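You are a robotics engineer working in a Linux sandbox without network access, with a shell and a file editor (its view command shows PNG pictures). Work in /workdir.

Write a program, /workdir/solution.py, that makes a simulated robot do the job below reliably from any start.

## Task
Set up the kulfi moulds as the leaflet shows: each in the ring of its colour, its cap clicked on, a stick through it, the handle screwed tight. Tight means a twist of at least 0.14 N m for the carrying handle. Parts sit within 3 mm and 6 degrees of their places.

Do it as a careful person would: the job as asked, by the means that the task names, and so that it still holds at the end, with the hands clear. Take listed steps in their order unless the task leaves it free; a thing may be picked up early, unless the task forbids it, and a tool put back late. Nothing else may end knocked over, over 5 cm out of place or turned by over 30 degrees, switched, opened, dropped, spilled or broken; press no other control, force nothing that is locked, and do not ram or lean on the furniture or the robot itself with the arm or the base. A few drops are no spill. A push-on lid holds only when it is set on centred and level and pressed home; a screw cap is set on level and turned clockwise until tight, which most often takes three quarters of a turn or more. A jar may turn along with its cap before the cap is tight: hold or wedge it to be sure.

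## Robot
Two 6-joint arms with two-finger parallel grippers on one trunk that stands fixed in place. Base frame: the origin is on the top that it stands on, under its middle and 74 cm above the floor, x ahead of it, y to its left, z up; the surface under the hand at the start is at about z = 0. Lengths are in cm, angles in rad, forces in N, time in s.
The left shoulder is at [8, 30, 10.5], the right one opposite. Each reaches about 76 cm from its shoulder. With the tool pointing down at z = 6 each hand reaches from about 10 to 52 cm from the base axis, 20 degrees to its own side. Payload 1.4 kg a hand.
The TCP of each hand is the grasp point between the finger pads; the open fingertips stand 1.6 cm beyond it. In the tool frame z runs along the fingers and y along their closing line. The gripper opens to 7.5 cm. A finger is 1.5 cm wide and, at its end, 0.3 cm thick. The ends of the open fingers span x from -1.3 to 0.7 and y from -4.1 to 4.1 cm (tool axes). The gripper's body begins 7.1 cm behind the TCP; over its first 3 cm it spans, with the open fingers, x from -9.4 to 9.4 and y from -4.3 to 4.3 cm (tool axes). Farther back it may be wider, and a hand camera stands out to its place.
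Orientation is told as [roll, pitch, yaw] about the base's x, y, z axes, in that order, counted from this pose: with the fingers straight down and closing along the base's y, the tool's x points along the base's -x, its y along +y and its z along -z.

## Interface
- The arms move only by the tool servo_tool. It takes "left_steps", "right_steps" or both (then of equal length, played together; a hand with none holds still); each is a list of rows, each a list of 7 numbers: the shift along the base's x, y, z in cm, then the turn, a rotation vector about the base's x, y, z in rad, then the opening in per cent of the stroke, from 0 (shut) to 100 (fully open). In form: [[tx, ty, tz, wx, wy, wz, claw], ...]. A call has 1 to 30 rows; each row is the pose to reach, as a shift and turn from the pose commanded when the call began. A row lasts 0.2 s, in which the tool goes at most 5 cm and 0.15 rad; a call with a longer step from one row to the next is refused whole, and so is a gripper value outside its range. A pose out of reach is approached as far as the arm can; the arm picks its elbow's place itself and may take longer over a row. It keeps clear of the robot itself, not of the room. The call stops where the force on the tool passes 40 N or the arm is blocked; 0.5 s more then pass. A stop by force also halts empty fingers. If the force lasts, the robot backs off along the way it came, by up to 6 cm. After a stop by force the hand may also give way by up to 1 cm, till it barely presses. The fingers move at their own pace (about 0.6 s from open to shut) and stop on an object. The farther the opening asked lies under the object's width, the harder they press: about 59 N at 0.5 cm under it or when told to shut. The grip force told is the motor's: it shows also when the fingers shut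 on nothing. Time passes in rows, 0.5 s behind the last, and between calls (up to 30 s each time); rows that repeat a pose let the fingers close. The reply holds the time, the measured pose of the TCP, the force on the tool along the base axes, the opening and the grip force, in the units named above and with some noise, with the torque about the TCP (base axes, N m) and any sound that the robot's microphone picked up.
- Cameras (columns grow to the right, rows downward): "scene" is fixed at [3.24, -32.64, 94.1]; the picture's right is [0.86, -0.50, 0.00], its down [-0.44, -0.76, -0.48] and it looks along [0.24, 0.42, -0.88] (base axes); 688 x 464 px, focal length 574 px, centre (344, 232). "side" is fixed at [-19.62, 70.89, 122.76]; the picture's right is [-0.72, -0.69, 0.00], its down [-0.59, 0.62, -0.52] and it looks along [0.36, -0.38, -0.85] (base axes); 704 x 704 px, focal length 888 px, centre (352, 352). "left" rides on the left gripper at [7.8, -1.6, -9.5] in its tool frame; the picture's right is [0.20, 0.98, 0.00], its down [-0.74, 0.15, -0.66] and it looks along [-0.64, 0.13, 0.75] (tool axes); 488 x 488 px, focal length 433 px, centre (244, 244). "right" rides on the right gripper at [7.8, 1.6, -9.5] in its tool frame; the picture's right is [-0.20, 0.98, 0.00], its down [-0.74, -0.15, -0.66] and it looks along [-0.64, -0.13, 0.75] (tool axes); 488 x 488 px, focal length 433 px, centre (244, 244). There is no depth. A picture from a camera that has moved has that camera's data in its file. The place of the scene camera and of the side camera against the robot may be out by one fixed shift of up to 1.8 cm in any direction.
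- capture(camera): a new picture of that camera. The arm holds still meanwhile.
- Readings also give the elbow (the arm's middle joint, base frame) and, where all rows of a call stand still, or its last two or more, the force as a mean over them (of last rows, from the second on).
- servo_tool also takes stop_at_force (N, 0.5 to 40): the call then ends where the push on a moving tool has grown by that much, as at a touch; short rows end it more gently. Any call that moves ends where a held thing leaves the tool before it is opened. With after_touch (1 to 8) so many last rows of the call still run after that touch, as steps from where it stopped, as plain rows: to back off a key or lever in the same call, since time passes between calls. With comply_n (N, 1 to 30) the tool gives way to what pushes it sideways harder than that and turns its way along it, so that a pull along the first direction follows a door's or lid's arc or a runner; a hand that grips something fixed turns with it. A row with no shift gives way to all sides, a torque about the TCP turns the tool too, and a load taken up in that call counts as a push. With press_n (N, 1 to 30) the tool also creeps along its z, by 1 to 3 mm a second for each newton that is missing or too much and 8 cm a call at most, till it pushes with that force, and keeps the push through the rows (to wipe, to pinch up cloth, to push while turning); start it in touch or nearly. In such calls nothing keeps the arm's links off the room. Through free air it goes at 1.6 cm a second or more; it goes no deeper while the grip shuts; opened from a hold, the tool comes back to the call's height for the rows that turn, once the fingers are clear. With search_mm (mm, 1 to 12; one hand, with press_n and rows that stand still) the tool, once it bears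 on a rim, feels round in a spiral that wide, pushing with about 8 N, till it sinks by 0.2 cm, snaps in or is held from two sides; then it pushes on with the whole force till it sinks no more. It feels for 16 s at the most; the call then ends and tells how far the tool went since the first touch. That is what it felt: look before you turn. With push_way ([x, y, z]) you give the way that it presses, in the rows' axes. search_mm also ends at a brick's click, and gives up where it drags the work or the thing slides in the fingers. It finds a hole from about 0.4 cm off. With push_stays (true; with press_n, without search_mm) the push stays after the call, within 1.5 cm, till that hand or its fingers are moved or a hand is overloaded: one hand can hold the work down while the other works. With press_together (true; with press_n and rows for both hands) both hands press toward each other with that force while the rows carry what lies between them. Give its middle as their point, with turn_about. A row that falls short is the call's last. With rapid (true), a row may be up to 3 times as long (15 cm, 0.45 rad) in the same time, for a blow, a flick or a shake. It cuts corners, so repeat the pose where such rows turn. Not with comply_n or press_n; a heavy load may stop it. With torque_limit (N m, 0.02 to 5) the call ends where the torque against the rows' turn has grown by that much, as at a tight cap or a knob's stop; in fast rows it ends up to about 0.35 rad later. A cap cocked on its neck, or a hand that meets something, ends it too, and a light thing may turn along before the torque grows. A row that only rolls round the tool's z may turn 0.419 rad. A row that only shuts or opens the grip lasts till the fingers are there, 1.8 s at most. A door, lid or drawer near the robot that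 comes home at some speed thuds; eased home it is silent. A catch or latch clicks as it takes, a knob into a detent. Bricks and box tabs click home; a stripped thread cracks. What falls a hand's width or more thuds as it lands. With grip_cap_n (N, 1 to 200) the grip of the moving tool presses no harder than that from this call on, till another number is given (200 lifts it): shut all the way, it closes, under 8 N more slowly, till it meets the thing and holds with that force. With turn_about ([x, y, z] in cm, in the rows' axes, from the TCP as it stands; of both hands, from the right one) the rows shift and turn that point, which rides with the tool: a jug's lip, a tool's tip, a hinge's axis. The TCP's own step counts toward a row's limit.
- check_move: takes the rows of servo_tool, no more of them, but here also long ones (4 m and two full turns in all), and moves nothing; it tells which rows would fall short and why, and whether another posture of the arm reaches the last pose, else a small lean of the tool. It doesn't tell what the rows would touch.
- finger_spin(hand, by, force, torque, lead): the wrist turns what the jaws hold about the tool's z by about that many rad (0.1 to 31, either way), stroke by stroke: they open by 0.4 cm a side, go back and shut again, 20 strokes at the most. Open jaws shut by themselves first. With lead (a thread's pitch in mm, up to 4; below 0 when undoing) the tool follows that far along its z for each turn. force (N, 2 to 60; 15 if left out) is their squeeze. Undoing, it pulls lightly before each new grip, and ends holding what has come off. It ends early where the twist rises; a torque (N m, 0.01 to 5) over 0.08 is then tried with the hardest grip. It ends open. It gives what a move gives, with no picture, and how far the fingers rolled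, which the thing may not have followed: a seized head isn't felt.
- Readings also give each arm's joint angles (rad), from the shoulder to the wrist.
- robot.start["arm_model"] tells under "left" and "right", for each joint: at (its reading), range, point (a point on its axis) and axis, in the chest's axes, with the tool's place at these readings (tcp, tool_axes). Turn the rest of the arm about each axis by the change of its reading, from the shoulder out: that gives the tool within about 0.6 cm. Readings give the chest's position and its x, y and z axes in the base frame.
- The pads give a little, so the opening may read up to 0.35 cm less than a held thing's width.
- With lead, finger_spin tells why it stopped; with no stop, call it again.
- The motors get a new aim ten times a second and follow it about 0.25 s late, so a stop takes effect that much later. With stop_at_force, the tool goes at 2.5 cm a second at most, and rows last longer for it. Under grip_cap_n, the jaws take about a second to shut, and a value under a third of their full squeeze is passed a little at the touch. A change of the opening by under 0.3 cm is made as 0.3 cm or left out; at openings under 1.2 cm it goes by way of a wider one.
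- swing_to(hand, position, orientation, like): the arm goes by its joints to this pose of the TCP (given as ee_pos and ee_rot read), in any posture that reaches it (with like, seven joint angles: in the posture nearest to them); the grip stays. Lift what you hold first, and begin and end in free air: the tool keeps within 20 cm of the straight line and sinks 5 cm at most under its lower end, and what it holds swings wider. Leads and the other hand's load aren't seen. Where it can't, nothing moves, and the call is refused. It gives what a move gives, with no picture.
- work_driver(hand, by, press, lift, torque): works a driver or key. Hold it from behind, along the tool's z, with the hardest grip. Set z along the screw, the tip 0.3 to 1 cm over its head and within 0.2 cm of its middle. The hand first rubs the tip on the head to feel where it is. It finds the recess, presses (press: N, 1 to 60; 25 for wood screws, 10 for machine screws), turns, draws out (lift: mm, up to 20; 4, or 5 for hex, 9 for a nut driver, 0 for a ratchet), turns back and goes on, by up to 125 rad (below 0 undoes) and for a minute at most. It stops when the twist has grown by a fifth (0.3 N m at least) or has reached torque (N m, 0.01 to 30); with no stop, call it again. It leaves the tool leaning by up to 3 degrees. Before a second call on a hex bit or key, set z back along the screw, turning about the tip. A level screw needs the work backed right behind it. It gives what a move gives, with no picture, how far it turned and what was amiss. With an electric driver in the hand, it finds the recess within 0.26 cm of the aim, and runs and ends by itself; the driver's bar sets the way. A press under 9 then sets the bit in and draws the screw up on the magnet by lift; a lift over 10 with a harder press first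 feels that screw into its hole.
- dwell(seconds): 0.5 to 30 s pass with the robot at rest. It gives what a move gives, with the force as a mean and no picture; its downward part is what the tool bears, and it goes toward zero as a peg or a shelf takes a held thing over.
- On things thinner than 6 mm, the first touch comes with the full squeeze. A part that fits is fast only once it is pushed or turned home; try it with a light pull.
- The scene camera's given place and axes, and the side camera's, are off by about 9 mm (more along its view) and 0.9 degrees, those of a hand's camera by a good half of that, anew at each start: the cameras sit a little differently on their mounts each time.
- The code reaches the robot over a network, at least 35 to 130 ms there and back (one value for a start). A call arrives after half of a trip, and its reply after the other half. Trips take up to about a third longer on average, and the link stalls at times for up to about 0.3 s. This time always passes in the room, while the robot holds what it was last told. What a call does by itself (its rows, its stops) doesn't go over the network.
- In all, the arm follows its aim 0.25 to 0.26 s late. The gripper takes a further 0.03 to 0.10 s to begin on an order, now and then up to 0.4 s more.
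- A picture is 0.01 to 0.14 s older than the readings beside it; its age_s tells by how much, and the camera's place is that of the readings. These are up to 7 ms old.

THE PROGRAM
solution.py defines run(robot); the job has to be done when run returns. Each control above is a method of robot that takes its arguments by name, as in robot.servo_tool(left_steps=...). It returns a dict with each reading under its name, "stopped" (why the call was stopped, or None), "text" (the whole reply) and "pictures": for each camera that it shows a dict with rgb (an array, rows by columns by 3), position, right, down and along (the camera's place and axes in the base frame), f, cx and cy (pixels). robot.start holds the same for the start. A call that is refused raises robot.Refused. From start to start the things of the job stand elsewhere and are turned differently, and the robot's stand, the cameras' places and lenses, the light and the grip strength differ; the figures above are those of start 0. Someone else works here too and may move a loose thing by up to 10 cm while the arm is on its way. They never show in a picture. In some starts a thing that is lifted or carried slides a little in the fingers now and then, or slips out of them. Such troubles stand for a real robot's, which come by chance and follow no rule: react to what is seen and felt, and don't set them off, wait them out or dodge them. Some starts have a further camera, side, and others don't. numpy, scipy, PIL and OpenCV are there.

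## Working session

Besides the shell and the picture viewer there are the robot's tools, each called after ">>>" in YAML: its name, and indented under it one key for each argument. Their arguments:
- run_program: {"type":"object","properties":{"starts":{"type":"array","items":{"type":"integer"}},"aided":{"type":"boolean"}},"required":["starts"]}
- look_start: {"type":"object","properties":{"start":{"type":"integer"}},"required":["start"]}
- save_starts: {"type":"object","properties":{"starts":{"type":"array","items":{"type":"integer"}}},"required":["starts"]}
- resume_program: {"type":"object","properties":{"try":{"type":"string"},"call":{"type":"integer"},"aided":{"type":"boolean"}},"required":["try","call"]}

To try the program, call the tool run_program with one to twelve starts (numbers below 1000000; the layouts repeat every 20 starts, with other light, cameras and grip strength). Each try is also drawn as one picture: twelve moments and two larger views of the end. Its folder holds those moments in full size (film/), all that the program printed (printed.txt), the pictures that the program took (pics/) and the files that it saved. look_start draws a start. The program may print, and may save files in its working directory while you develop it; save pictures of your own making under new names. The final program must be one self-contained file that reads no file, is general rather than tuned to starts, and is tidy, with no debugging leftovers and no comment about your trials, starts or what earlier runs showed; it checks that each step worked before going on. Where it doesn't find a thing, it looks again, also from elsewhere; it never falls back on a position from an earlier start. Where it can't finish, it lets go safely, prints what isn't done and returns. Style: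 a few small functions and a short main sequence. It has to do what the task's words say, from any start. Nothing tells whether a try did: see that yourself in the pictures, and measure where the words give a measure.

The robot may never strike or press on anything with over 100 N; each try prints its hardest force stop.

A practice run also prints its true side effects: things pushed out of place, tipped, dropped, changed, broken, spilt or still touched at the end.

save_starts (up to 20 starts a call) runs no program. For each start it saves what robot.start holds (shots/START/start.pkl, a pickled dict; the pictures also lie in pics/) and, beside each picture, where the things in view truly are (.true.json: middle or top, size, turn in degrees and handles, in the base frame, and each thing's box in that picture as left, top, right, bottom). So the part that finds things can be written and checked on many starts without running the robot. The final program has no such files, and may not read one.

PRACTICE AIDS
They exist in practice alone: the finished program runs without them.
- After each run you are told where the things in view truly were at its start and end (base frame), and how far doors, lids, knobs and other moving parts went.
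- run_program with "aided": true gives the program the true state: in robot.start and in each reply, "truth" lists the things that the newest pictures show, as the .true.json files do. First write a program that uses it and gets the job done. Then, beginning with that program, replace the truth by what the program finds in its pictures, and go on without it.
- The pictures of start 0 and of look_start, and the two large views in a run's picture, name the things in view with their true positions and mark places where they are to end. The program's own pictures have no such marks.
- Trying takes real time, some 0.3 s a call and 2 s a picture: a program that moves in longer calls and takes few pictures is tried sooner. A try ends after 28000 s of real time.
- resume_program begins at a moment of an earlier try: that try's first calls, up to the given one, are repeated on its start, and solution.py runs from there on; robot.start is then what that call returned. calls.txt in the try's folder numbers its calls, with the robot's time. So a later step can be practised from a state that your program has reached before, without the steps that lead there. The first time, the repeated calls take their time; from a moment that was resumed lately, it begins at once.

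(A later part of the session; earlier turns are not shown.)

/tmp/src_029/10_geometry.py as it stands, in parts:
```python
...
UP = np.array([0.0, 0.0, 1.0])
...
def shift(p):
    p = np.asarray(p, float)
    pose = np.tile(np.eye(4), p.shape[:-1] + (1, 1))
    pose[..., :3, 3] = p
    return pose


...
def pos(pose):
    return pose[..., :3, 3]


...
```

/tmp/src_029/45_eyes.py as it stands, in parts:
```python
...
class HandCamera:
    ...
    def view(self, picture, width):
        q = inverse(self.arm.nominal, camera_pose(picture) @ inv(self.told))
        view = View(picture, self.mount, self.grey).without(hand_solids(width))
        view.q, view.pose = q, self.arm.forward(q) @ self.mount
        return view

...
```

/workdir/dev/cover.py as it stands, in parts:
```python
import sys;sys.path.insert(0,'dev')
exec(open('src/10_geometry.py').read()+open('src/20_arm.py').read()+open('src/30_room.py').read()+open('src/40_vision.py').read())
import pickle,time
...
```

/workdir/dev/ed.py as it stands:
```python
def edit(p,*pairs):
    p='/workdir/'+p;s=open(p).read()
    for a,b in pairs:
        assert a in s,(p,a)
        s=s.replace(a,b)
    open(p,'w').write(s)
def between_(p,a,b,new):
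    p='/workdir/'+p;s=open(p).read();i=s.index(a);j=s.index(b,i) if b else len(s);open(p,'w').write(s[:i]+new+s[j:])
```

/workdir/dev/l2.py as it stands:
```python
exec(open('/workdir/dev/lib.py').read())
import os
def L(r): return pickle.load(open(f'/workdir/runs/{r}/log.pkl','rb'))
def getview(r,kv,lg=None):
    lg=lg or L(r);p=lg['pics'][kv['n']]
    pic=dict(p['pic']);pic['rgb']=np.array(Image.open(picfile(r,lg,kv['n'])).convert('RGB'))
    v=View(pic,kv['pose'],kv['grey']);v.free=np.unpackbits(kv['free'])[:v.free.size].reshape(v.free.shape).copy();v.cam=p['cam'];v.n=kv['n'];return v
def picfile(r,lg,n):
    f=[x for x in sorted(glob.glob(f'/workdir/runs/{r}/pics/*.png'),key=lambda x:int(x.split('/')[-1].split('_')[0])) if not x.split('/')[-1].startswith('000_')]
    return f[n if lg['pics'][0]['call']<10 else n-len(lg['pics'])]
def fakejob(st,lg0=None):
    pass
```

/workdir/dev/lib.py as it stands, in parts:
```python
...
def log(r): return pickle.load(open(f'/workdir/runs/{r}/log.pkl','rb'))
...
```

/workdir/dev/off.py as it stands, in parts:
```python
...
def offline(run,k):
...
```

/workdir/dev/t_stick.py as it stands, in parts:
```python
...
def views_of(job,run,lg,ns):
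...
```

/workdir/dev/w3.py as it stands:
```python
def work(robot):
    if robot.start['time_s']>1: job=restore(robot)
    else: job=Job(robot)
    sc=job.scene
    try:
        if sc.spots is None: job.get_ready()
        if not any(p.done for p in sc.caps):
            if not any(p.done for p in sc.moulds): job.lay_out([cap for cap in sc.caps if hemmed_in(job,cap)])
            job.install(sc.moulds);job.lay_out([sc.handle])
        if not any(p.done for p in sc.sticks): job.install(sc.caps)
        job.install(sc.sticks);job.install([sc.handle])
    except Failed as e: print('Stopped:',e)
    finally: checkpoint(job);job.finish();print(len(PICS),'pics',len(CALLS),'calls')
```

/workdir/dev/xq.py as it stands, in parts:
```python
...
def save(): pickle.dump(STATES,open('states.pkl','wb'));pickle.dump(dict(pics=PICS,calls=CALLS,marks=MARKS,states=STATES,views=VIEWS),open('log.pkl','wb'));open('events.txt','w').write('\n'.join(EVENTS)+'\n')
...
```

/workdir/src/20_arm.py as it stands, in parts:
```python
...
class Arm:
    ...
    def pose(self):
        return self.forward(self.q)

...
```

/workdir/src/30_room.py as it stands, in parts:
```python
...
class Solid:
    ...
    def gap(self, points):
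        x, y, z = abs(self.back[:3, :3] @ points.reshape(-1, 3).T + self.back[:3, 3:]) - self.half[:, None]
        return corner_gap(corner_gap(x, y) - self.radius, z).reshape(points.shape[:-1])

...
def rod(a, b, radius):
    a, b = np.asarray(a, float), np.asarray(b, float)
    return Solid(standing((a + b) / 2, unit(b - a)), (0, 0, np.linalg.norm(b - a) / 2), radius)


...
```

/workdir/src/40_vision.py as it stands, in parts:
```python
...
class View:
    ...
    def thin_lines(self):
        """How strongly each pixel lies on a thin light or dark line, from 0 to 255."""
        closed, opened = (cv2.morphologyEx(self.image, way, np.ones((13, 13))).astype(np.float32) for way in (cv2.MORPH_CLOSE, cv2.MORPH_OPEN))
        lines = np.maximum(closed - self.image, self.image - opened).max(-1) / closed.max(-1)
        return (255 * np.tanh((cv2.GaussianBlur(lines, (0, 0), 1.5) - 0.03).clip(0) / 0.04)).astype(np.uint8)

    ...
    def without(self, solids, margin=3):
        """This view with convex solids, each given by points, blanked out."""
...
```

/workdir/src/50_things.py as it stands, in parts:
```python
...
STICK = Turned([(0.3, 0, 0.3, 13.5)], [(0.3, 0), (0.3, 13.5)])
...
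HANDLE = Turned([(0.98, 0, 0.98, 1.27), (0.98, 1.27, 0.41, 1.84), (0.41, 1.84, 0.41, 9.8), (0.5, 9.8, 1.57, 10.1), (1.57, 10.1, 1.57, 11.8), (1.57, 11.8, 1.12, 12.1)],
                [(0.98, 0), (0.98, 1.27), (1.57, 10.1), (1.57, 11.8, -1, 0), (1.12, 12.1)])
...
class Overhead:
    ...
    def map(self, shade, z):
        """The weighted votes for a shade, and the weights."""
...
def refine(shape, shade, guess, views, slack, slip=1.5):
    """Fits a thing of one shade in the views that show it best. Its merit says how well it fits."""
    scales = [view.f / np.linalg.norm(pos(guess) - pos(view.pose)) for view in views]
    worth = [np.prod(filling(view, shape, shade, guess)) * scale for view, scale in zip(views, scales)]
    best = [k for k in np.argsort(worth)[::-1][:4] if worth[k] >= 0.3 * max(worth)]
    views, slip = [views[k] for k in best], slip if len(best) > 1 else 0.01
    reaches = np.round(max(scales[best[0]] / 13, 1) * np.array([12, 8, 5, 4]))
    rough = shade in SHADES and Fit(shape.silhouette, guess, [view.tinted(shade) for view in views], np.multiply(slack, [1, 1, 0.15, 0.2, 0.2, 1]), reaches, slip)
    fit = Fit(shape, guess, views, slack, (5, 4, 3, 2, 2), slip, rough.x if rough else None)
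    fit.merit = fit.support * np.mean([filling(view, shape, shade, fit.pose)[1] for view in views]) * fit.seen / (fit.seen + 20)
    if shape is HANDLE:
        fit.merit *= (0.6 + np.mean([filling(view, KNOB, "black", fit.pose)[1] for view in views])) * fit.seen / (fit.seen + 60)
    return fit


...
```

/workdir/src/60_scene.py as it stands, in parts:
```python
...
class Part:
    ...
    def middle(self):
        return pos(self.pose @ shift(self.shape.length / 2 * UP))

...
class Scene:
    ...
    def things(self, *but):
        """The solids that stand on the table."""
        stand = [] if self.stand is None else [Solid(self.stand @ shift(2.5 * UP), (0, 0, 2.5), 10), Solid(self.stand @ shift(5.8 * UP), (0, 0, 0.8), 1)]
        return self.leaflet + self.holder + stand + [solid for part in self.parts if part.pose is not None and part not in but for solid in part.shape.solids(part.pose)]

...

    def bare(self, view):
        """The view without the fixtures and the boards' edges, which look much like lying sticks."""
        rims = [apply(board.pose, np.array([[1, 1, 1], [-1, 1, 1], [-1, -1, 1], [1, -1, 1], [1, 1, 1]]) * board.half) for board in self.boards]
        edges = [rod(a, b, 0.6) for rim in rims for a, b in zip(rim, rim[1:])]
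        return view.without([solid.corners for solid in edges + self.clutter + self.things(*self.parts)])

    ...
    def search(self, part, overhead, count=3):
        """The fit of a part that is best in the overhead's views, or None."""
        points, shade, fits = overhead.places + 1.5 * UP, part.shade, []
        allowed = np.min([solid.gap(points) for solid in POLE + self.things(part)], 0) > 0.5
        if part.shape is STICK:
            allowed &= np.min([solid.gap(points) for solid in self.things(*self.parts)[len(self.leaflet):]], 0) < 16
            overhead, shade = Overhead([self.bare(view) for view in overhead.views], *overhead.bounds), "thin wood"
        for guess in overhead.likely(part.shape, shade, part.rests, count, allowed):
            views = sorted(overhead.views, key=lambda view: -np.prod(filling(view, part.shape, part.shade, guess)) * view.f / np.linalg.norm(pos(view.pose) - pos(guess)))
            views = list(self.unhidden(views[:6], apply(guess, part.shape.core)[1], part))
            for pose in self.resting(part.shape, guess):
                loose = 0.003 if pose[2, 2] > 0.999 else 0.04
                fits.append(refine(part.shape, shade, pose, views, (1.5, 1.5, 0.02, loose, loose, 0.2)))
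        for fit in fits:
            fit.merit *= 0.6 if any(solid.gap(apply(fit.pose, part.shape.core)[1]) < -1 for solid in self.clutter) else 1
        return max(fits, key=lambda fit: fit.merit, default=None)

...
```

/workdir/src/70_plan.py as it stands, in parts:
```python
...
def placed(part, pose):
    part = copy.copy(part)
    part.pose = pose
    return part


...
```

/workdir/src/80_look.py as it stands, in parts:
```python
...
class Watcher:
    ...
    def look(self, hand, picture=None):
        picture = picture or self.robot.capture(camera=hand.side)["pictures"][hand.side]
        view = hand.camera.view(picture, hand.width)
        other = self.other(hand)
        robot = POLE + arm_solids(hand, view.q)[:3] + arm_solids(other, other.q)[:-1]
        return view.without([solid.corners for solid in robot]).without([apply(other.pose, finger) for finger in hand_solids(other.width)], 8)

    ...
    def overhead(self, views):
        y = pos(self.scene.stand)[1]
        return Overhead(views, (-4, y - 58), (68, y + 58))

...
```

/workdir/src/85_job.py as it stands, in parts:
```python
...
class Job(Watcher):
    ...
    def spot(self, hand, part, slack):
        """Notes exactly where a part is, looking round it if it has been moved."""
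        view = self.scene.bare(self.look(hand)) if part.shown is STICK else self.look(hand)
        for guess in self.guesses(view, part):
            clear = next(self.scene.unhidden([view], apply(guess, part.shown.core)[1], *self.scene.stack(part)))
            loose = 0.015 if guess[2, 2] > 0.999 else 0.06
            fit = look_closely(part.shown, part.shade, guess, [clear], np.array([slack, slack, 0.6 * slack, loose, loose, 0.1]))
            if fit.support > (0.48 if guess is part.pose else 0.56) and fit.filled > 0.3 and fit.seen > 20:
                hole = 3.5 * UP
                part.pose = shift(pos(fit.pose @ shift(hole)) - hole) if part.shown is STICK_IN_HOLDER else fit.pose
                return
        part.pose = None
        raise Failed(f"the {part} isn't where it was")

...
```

View /workdir/v/m.png

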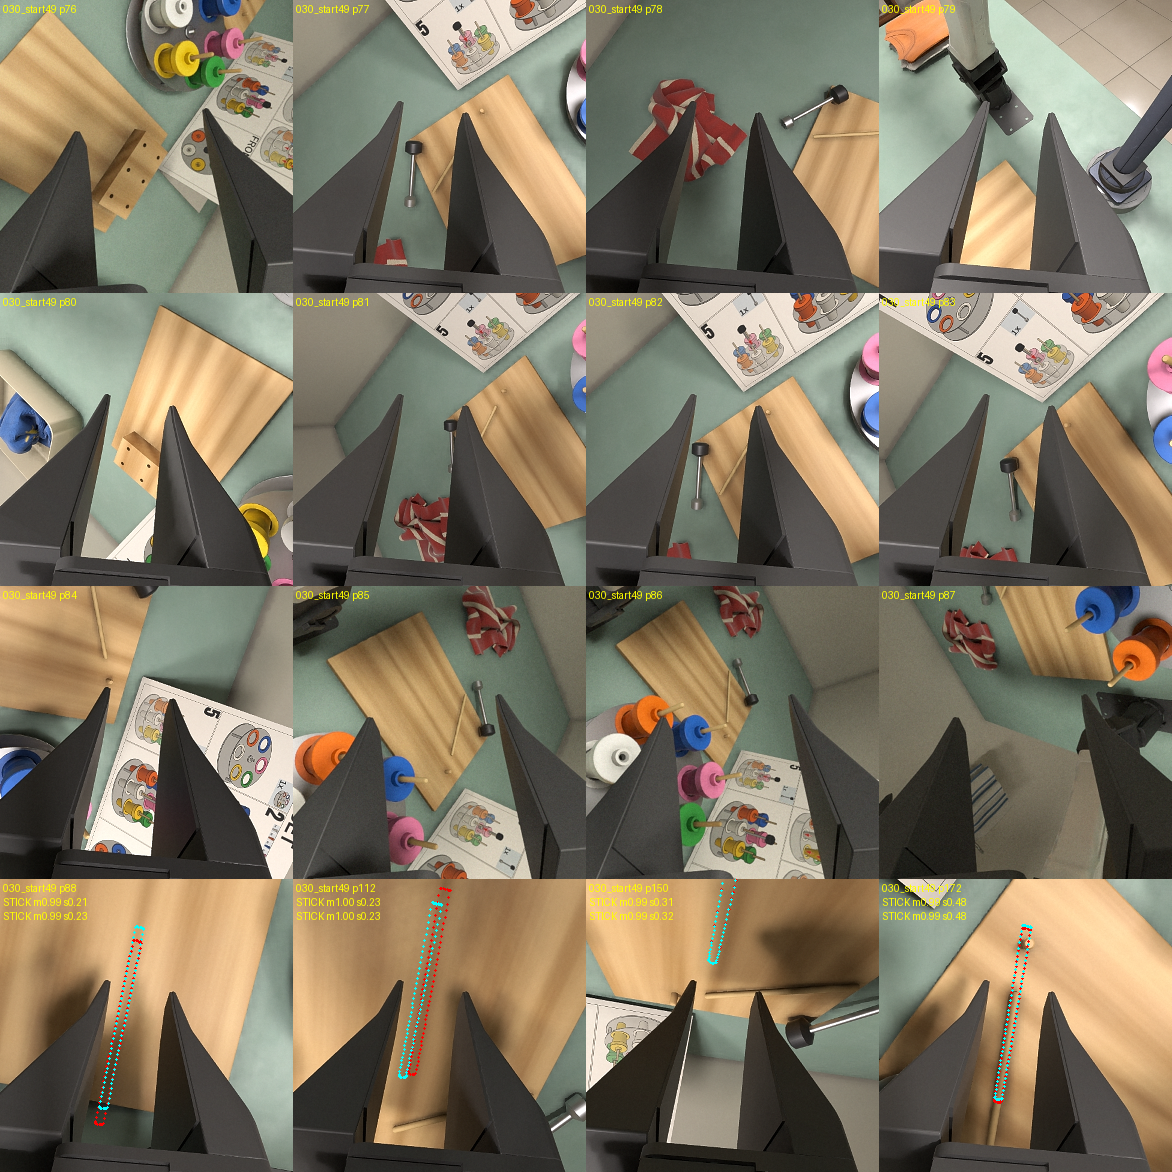

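View /workdir/v/n.png

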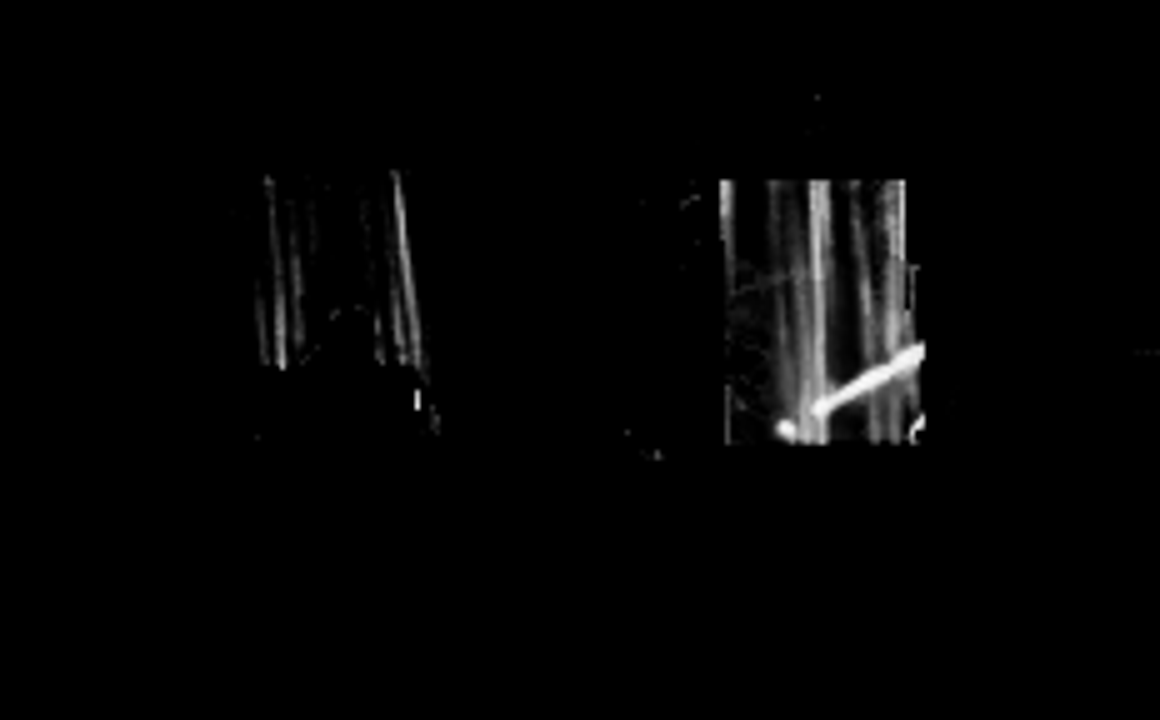

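```bash
cd /workdir && python3 - <<'E'
exec(open('/workdir/dev/l2.py').read())
for f in sorted(glob.glob('/workdir/runs/0[23]*/log.pkl')):
    r=f.split('/')[-2]
    try: lg=L(r)
    except Exception as e: print(r,e);continue
    seen=[(n,tuple(x['centre'])) for n,p in enumerate(lg['pics']) for x in p['truth'] or [] if 'stick' in x['name'] and x['tilt']>75 and x['centre'][2]<2]
    if seen:
        d={}
        for n,c in seen: d.setdefault(tuple(np.round(c)),[]).append(n)
        print(r,len(lg['pics']),[(tuple(map(int,c)),v[0],v[-1]) for c,v in d.items()],[s['npic'] for s in lg['states']][-8:],len(lg['states']))
E
```

```text
029_start22 231 [((19, 7, 0), 193, 230), ((52, -16, 0), 219, 230), ((27, -4, 1), 229, 230)] [128, 135, 193, 206, 229, 230, 231, 231] 28
029_start27 179 [((22, 0, 1), 151, 178)] [131, 138, 145, 151, 157, 158, 179, 179] 29
030_start49 221 [((6, 59, 0), 3, 55), ((30, 41, 1), 6, 62), ((34, 50, 1), 63, 220)] [64, 89, 113, 137, 151, 173, 197, 221] 16
```

```bash
cd /workdir && cat > dev/t_st3.py <<'E'
import sys;A=sys.argv[1:];sys.argv=['x']
exec(open('/workdir/dev/t_stick.py').read())
for a in A: exec(a)
cases=[('030_start49',8,[(12,21),(72,81),(72,87),(96,105),(120,129),(137,149),(159,171),(180,189),(204,213)]),('029_start27',27,[(163,178),(163,170)]),('029_start22',24,[(207,218),(219,228)])]
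ims=[]
for run,k,spans in cases:
    lg=L(run);job=offline(run,k);sc=job.scene
    for s in sc.sticks:
        if not s.done and s.pose is not None and s.lying: s.pose=None
    s=([s for s in sc.sticks if s.pose is None] or [s for s in sc.sticks if not s.done])[0];s.pose=None
    for a,b in spans:
        views=views_of(job,run,lg,range(a,b+1));T=[x['centre'] for n in range(a,b+1) for x in lg['pics'][n]['truth'] if 'stick' in x['name'] and x['tilt']>75][-1:]
        out=[]
        for _ in range(2):
            f=sc.search(s,job.overhead(views));out.append(f and (float(round(f.merit,2)),float(round(f.support,2)),placed(s,f.pose).middle.round(1).tolist()))
            if f is None: break
            views=[v.without([rod(pos(f.pose),pos(f.pose@shift(13.5*UP)),1).corners]) for v in views]
        print(run,a,b,out,T)
        o=job.overhead([sc.bare(v) for v in views_of(job,run,lg,range(a,b+1))]);m=o.map('thin wood',1.0);ims.append((255*m[...,0]/(m[...,1]+.08)).astype(np.uint8))
ims=[i[:140,:230] for i in ims]+[0*ims[0][:140,:230]]*(16-len(ims))
Image.fromarray(np.vstack([np.hstack(ims[i:i+4]) for i in range(0,16,4)])).resize((1380,840)).save('/workdir/v/n.png')
E
cat dev/lib.py | head -20
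python3 - <<'E'
exec(open('/workdir/dev/ed.py').read())
edit('src/60_scene.py',("""            allowed &= np.min([solid.gap(points) for solid in self.things(*self.parts)[len(self.leaflet):]], 0) < 16\n""",""),
("loose = 0.003 if pose[2, 2] > 0.999 else 0.04","loose = 0.04 if 1e-3 < abs(pose[2, 2]) < 0.999 else 0.003"))
E
python3 dev/t_st3.py
```

```text
import glob,pickle,sys,time,json
sys.path.insert(0,'/workdir/dev')
for f in sorted(glob.glob('/workdir/src/[1-8]*.py')): exec(compile(open(f).read(),f,'exec'),globals())
from PIL import Image
from mont import mont
np.set_printoptions(precision=2,suppress=True,linewidth=170)
STARTS=(0,1,3,5,7,9,12,14)
def log(r): return pickle.load(open(f'/workdir/runs/{r}/log.pkl','rb'))
def calls(r): return pickle.load(open(f'/workdir/runs/{r}/calls.pkl','rb'))
def start(s): return pickle.load(open(f'/workdir/shots/{s}/start.pkl','rb'))
def readpose(rd,side):
    p=shift(rd[side+'_ee_pos']);p[:3,:3]=Rotation.from_euler('xyz',rd[side+'_ee_rot']).as_matrix();return p@turn(1,np.pi)
def draw(v,items,k=2,crop=None,mask=False,size=None):
    im=v.rgb.copy()
    if mask: im[v.free<.5]=im[v.free<.5]//2+np.array([0,0,60],np.uint8)
    im=cv2.resize(im,None,fx=k,fy=k,interpolation=cv2.INTER_CUBIC);U=[]
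    for it in items:
        shape,pose=it[:2];col=it[2] if len(it)>2 else (255,0,0)
        u=(v.pixels(apply(pose,shape.outline(pos(inv(pose)@v.pose))[0]))+.5)*k-.5;U.append(u)
        for p in u:
030_start49 12 21 [(0.43, 0.52, [29.7, 41.7, 1.2]), (0.34, 0.56, [18.8, 44.3, 1.2])] [[29.7, 41.3, 1.2]]
030_start49 72 81 [(0.46, 0.52, [33.0, 50.8, 1.2]), (0.41, 0.61, [19.1, 44.1, 1.2])] [[33.8, 49.9, 1.2]]
030_start49 72 87 [(0.53, 0.61, [33.2, 51.0, 1.2]), (0.43, 0.58, [18.8, 44.1, 1.2])] [[33.8, 49.9, 1.2]]
030_start49 96 105 [(0.47, 0.56, [35.4, 47.1, 1.2]), (0.31, 0.52, [18.4, 44.3, 1.2])] [[33.8, 49.9, 1.2]]
030_start49 120 129 [(0.53, 0.61, [33.3, 50.7, 1.2]), (0.33, 0.56, [18.6, 44.2, 1.2])] [[33.8, 49.9, 1.2]]
030_start49 137 149 [(0.45, 0.5, [32.7, 51.6, 1.2]), (0.39, 0.57, [18.7, 44.2, 1.2])] [[33.8, 49.9, 1.2]]
030_start49 159 171 [(0.55, 0.64, [33.3, 50.9, 1.2]), (0.28, 0.45, [35.5, 46.6, 1.2])] [[33.8, 49.9, 1.2]]
030_start49 180 189 [(0.46, 0.55, [35.4, 47.0, 1.2]), (0.23, 0.39, [31.3, 44.6, 1.2])] [[33.8, 49.9, 1.2]]
030_start49 204 213 [(0.49, 0.55, [33.1, 50.8, 1.2]), (0.36, 0.62, [18.6, 44.2, 1.2])] [[33.8, 49.9, 1.2]]
029_start27 163 178 [(0.42, 0.52, [22.1, -0.0, 1.2]), (0.33, 0.52, [19.4, 39.5, 1.2])] [[22.4, -0.3, 1.2]]
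029_start27 163 170 [(0.45, 0.57, [22.3, 0.2, 1.2]), (0.44, 0.54, [37.6, 37.7, 1.2])] [[22.4, -0.3, 1.2]]
029_start22 207 218 [(0.21, 0.58, [23.3, 43.7, 1.2]), (0.02, 0.26, [28.0, 20.9, 0.8])] [[18.8, 6.6, 0.3]]
029_start22 219 228 [(0.46, 0.62, [18.8, 6.5, 0.3]), (0.42, 0.54, [37.4, 34.4, 1.2])] [[52.4, -15.7, 0.3]]
```

View /workdir/v/n.png

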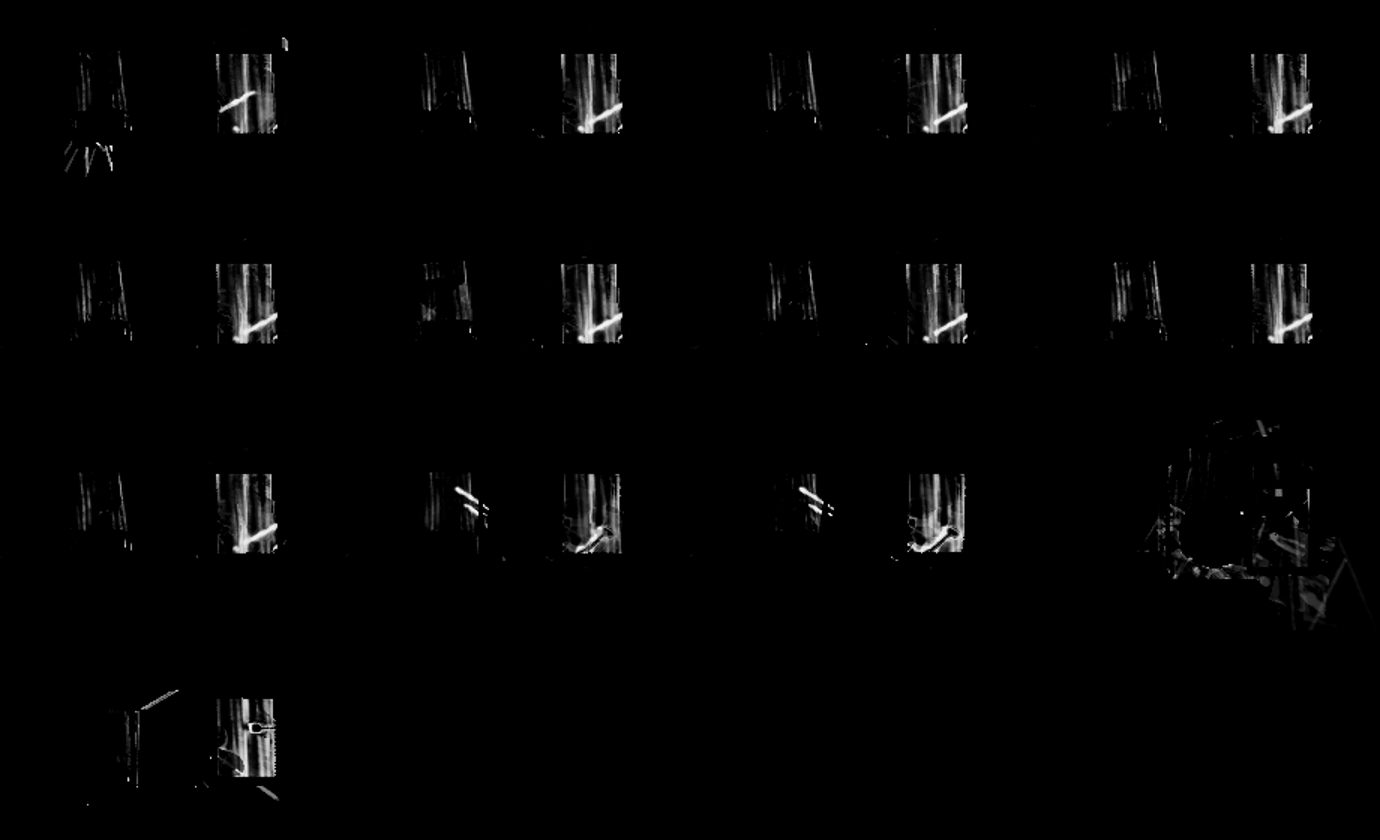

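```bash
cd /workdir && python3 - <<'E'
exec(open('/workdir/dev/ed.py').read())
edit('src/40_vision.py',("- 0.03).clip(0) / 0.04)","- 0.07).clip(0) / 0.07)"))
E
python3 dev/t_st3.py
```

```text
030_start49 12 21 [(0.31, 0.5, [50.7, -0.6, 0.3]), (0.3, 0.56, [29.7, 41.7, 1.2])] [[29.7, 41.3, 1.2]]
030_start49 72 81 [(0.34, 0.66, [33.8, 49.9, 1.2]), (0.15, 0.51, [45.0, 41.4, 0.8])] [[33.8, 49.9, 1.2]]
030_start49 72 87 [(0.34, 0.69, [33.8, 50.0, 1.2]), (0.09, 0.48, [35.5, 47.2, 1.2])] [[33.8, 49.9, 1.2]]
030_start49 96 105 [(0.31, 0.62, [33.6, 50.1, 1.2]), (0.05, 0.37, [36.6, 47.8, 1.2])] [[33.8, 49.9, 1.2]]
030_start49 120 129 [(0.36, 0.61, [33.8, 49.7, 1.2]), (0.11, 0.46, [45.1, 40.5, 0.7])] [[33.8, 49.9, 1.2]]
030_start49 137 149 [(0.25, 0.6, [33.7, 50.3, 1.2]), (0.12, 0.48, [44.8, 41.5, 1.0])] [[33.8, 49.9, 1.2]]
030_start49 159 171 [(0.37, 0.71, [33.8, 49.9, 1.2]), (0.05, 0.56, [44.8, 40.2, 0.8])] [[33.8, 49.9, 1.2]]
030_start49 180 189 [(0.26, 0.62, [33.7, 50.2, 1.2]), (0.09, 0.27, [35.3, 54.7, 1.2])] [[33.8, 49.9, 1.2]]
030_start49 204 213 [(0.32, 0.55, [33.1, 50.8, 1.2]), (0.09, 0.41, [40.5, 46.8, 1.2])] [[33.8, 49.9, 1.2]]
029_start27 163 178 [(0.3, 0.53, [24.9, 4.1, 0.5]), (0.23, 0.44, [22.7, 0.5, 1.2])] [[22.4, -0.3, 1.2]]
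029_start27 163 170 [(0.39, 0.55, [27.7, 5.6, 0.6]), (0.33, 0.58, [40.2, 35.0, 1.2])] [[22.4, -0.3, 1.2]]
029_start22 207 218 [(0.12, 0.29, [50.5, 22.8, 0.3]), (0.11, 0.36, [51.5, 8.5, 0.3])] [[18.8, 6.6, 0.3]]
029_start22 219 228 [(0.4, 0.62, [18.8, 6.5, 0.3]), (0.02, 0.21, [46.3, 36.7, 1.2])] [[52.4, -15.7, 0.3]]
```

View /workdir/v/n.png

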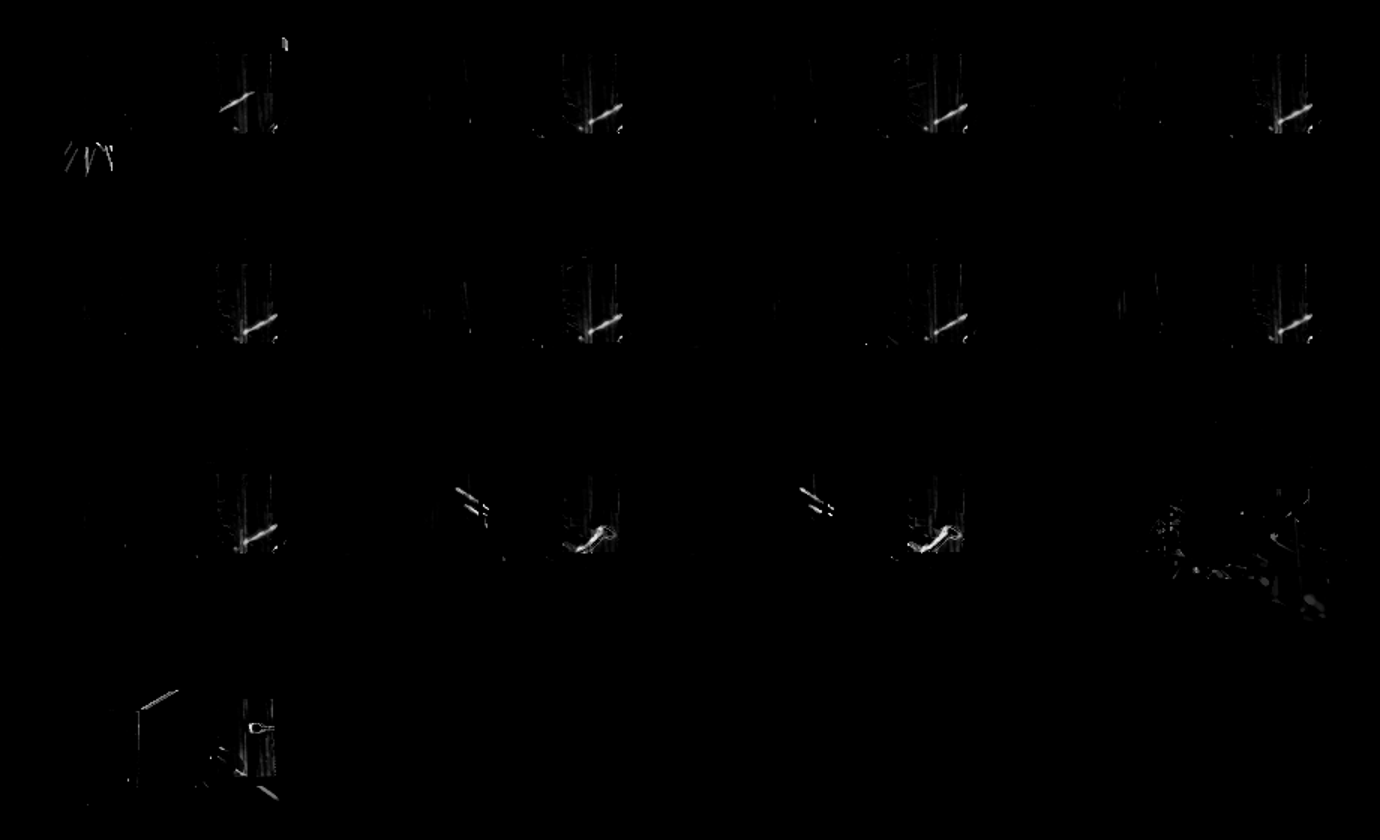

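```bash
cd /workdir && python3 - <<'E'
exec(open('/workdir/dev/ed.py').read())
edit('src/40_vision.py',("- 0.07).clip(0) / 0.07)","- 0.065).clip(0) / 0.025)"))
edit('src/60_scene.py',("def bare(self, view):","def bare(self, view, stick):"),("without the fixtures and the boards' edges, which look much like lying sticks.","without other things and the boards' edges, which look much like a lying stick."),
("edges + self.clutter + self.things(*self.parts)","edges + self.clutter + self.things(stick)"),("self.bare(view) for","self.bare(view, part) for"))
edit('src/85_job.py',("self.scene.bare(self.look(hand))","self.scene.bare(self.look(hand), part)"))
edit('dev/t_st3.py',("sc.bare(v)","sc.bare(v,s)"))
E
python3 dev/t_st3.py; python3 dev/vm.py 0.8 3 029_start27 165 166 167 168 169 170
```

```text
030_start49 12 21 [(0.38, 0.52, [29.7, 41.7, 1.2]), (0.36, 0.57, [41.2, -8.3, 1.2])] [[29.7, 41.3, 1.2]]
030_start49 72 81 [(0.49, 0.58, [33.4, 50.2, 1.2]), (0.23, 0.38, [40.7, 46.5, 1.2])] [[33.8, 49.9, 1.2]]
030_start49 72 87 [(0.54, 0.69, [33.8, 50.0, 1.2]), (0.25, 0.52, [44.8, 42.3, 0.7])] [[33.8, 49.9, 1.2]]
030_start49 96 105 [(0.44, 0.52, [34.8, 47.8, 1.2]), (0.23, 0.45, [30.2, 44.3, 1.2])] [[33.8, 49.9, 1.2]]
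030_start49 120 129 [(0.5, 0.61, [33.3, 50.7, 1.2]), (0.18, 0.35, [38.4, 43.1, 1.2])] [[33.8, 49.9, 1.2]]
030_start49 137 149 [(0.53, 0.61, [33.2, 50.0, 1.2]), (0.31, 0.51, [29.2, 44.3, 1.2])] [[33.8, 49.9, 1.2]]
030_start49 159 171 [(0.51, 0.64, [33.3, 50.9, 1.2]), (0.24, 0.46, [35.3, 46.9, 1.2])] [[33.8, 49.9, 1.2]]
030_start49 180 189 [(0.42, 0.57, [33.2, 51.0, 1.2]), (0.16, 0.35, [31.6, 44.5, 1.2])] [[33.8, 49.9, 1.2]]
030_start49 204 213 [(0.48, 0.55, [33.1, 50.8, 1.2]), (0.21, 0.41, [40.5, 46.8, 1.2])] [[33.8, 49.9, 1.2]]
029_start27 163 178 [(0.45, 0.65, [36.0, 39.3, 1.2]), (0.37, 0.52, [22.1, -0.0, 1.2])] [[22.4, -0.3, 1.2]]
029_start27 163 170 [(0.45, 0.66, [36.5, 38.9, 1.2]), (0.41, 0.57, [22.3, 0.2, 1.2])] [[22.4, -0.3, 1.2]]
029_start22 207 218 [(0.31, 0.77, [44.0, 17.0, 0.3]), (0.28, 0.63, [43.6, 12.0, 0.3])] [[18.8, 6.6, 0.3]]
029_start22 219 228 [(0.46, 0.62, [18.8, 6.5, 0.3]), (0.37, 0.58, [37.3, 34.2, 1.2])] [[52.4, -15.7, 0.3]]
```

View /workdir/v/m.png

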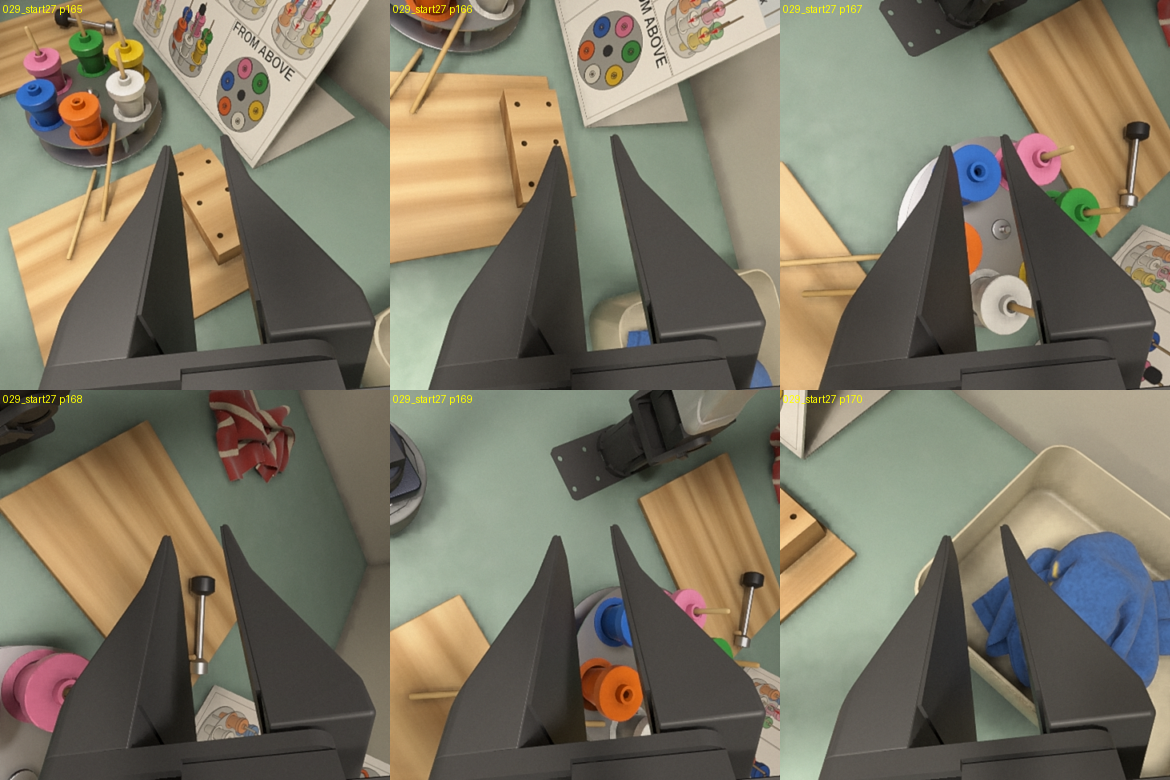

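```bash
cd /workdir && python3 - <<'E'
exec(open('/workdir/dev/ed.py').read())
edit('src/60_scene.py',("return view.without([solid.corners for solid in edges + self.clutter + self.things(stick)])","return view.without([solid.corners for solid in edges]).without([solid.corners for solid in self.clutter + self.things(stick)], 12)"))
edit('src/50_things.py',("""    if shape is HANDLE:
        fit.merit *=""","""    if shape is STICK:
        fit.merit *= 1.25
    if shape is HANDLE:
        fit.merit *="""))
E
python3 dev/t_st3.py; ./mk.sh dev/w2.py dev/w3.py
```

```text
030_start49 12 21 [(0.66, 0.65, [29.7, 41.6, 1.2]), (0.38, 0.56, [48.7, -1.2, 0.3])] [[29.7, 41.3, 1.2]]
030_start49 72 81 [(0.52, 0.5, [32.7, 51.6, 1.2]), (0.31, 0.46, [35.1, 47.0, 1.2])] [[33.8, 49.9, 1.2]]
030_start49 72 87 [(0.68, 0.69, [33.8, 50.0, 1.2]), (0.22, 0.34, [40.7, 46.7, 1.2])] [[33.8, 49.9, 1.2]]
030_start49 96 105 [(0.54, 0.52, [34.8, 47.7, 1.2]), (0.17, 0.46, [44.7, 42.8, 0.6])] [[33.8, 49.9, 1.2]]
030_start49 120 129 [(0.63, 0.62, [33.3, 50.7, 1.2]), (0.22, 0.36, [40.5, 48.3, 1.2])] [[33.8, 49.9, 1.2]]
030_start49 137 149 [(0.62, 0.55, [32.6, 51.7, 1.2]), (0.57, 0.61, [34.4, 50.1, 1.2])] [[33.8, 49.9, 1.2]]
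030_start49 159 171 [(0.66, 0.66, [33.3, 50.9, 1.2]), (0.23, 0.48, [44.6, 42.3, 0.7])] [[33.8, 49.9, 1.2]]
030_start49 180 189 [(0.56, 0.62, [33.7, 50.2, 1.2]), (0.23, 0.38, [32.6, 44.5, 1.2])] [[33.8, 49.9, 1.2]]
030_start49 204 213 [(0.62, 0.58, [33.2, 50.7, 1.2]), (0.3, 0.43, [33.5, 44.5, 1.2])] [[33.8, 49.9, 1.2]]
029_start27 163 178 [(0.56, 0.69, [22.4, 0.1, 1.2]), (0.42, 0.51, [27.8, 3.0, 1.0])] [[22.4, -0.3, 1.2]]
029_start27 163 170 [(0.47, 0.5, [28.2, 3.5, 0.8]), (0.45, 0.51, [22.3, 0.3, 1.2])] [[22.4, -0.3, 1.2]]
029_start22 207 218 [(0.36, 0.74, [44.2, 15.8, 0.3]), (0.44, 0.71, [42.7, 11.8, 0.3])] [[18.8, 6.6, 0.3]]
029_start22 219 228 [(0.57, 0.62, [18.8, 6.5, 0.3]), (0.39, 0.58, [37.8, 34.3, 1.2])] [[52.4, -15.7, 0.3]]
```

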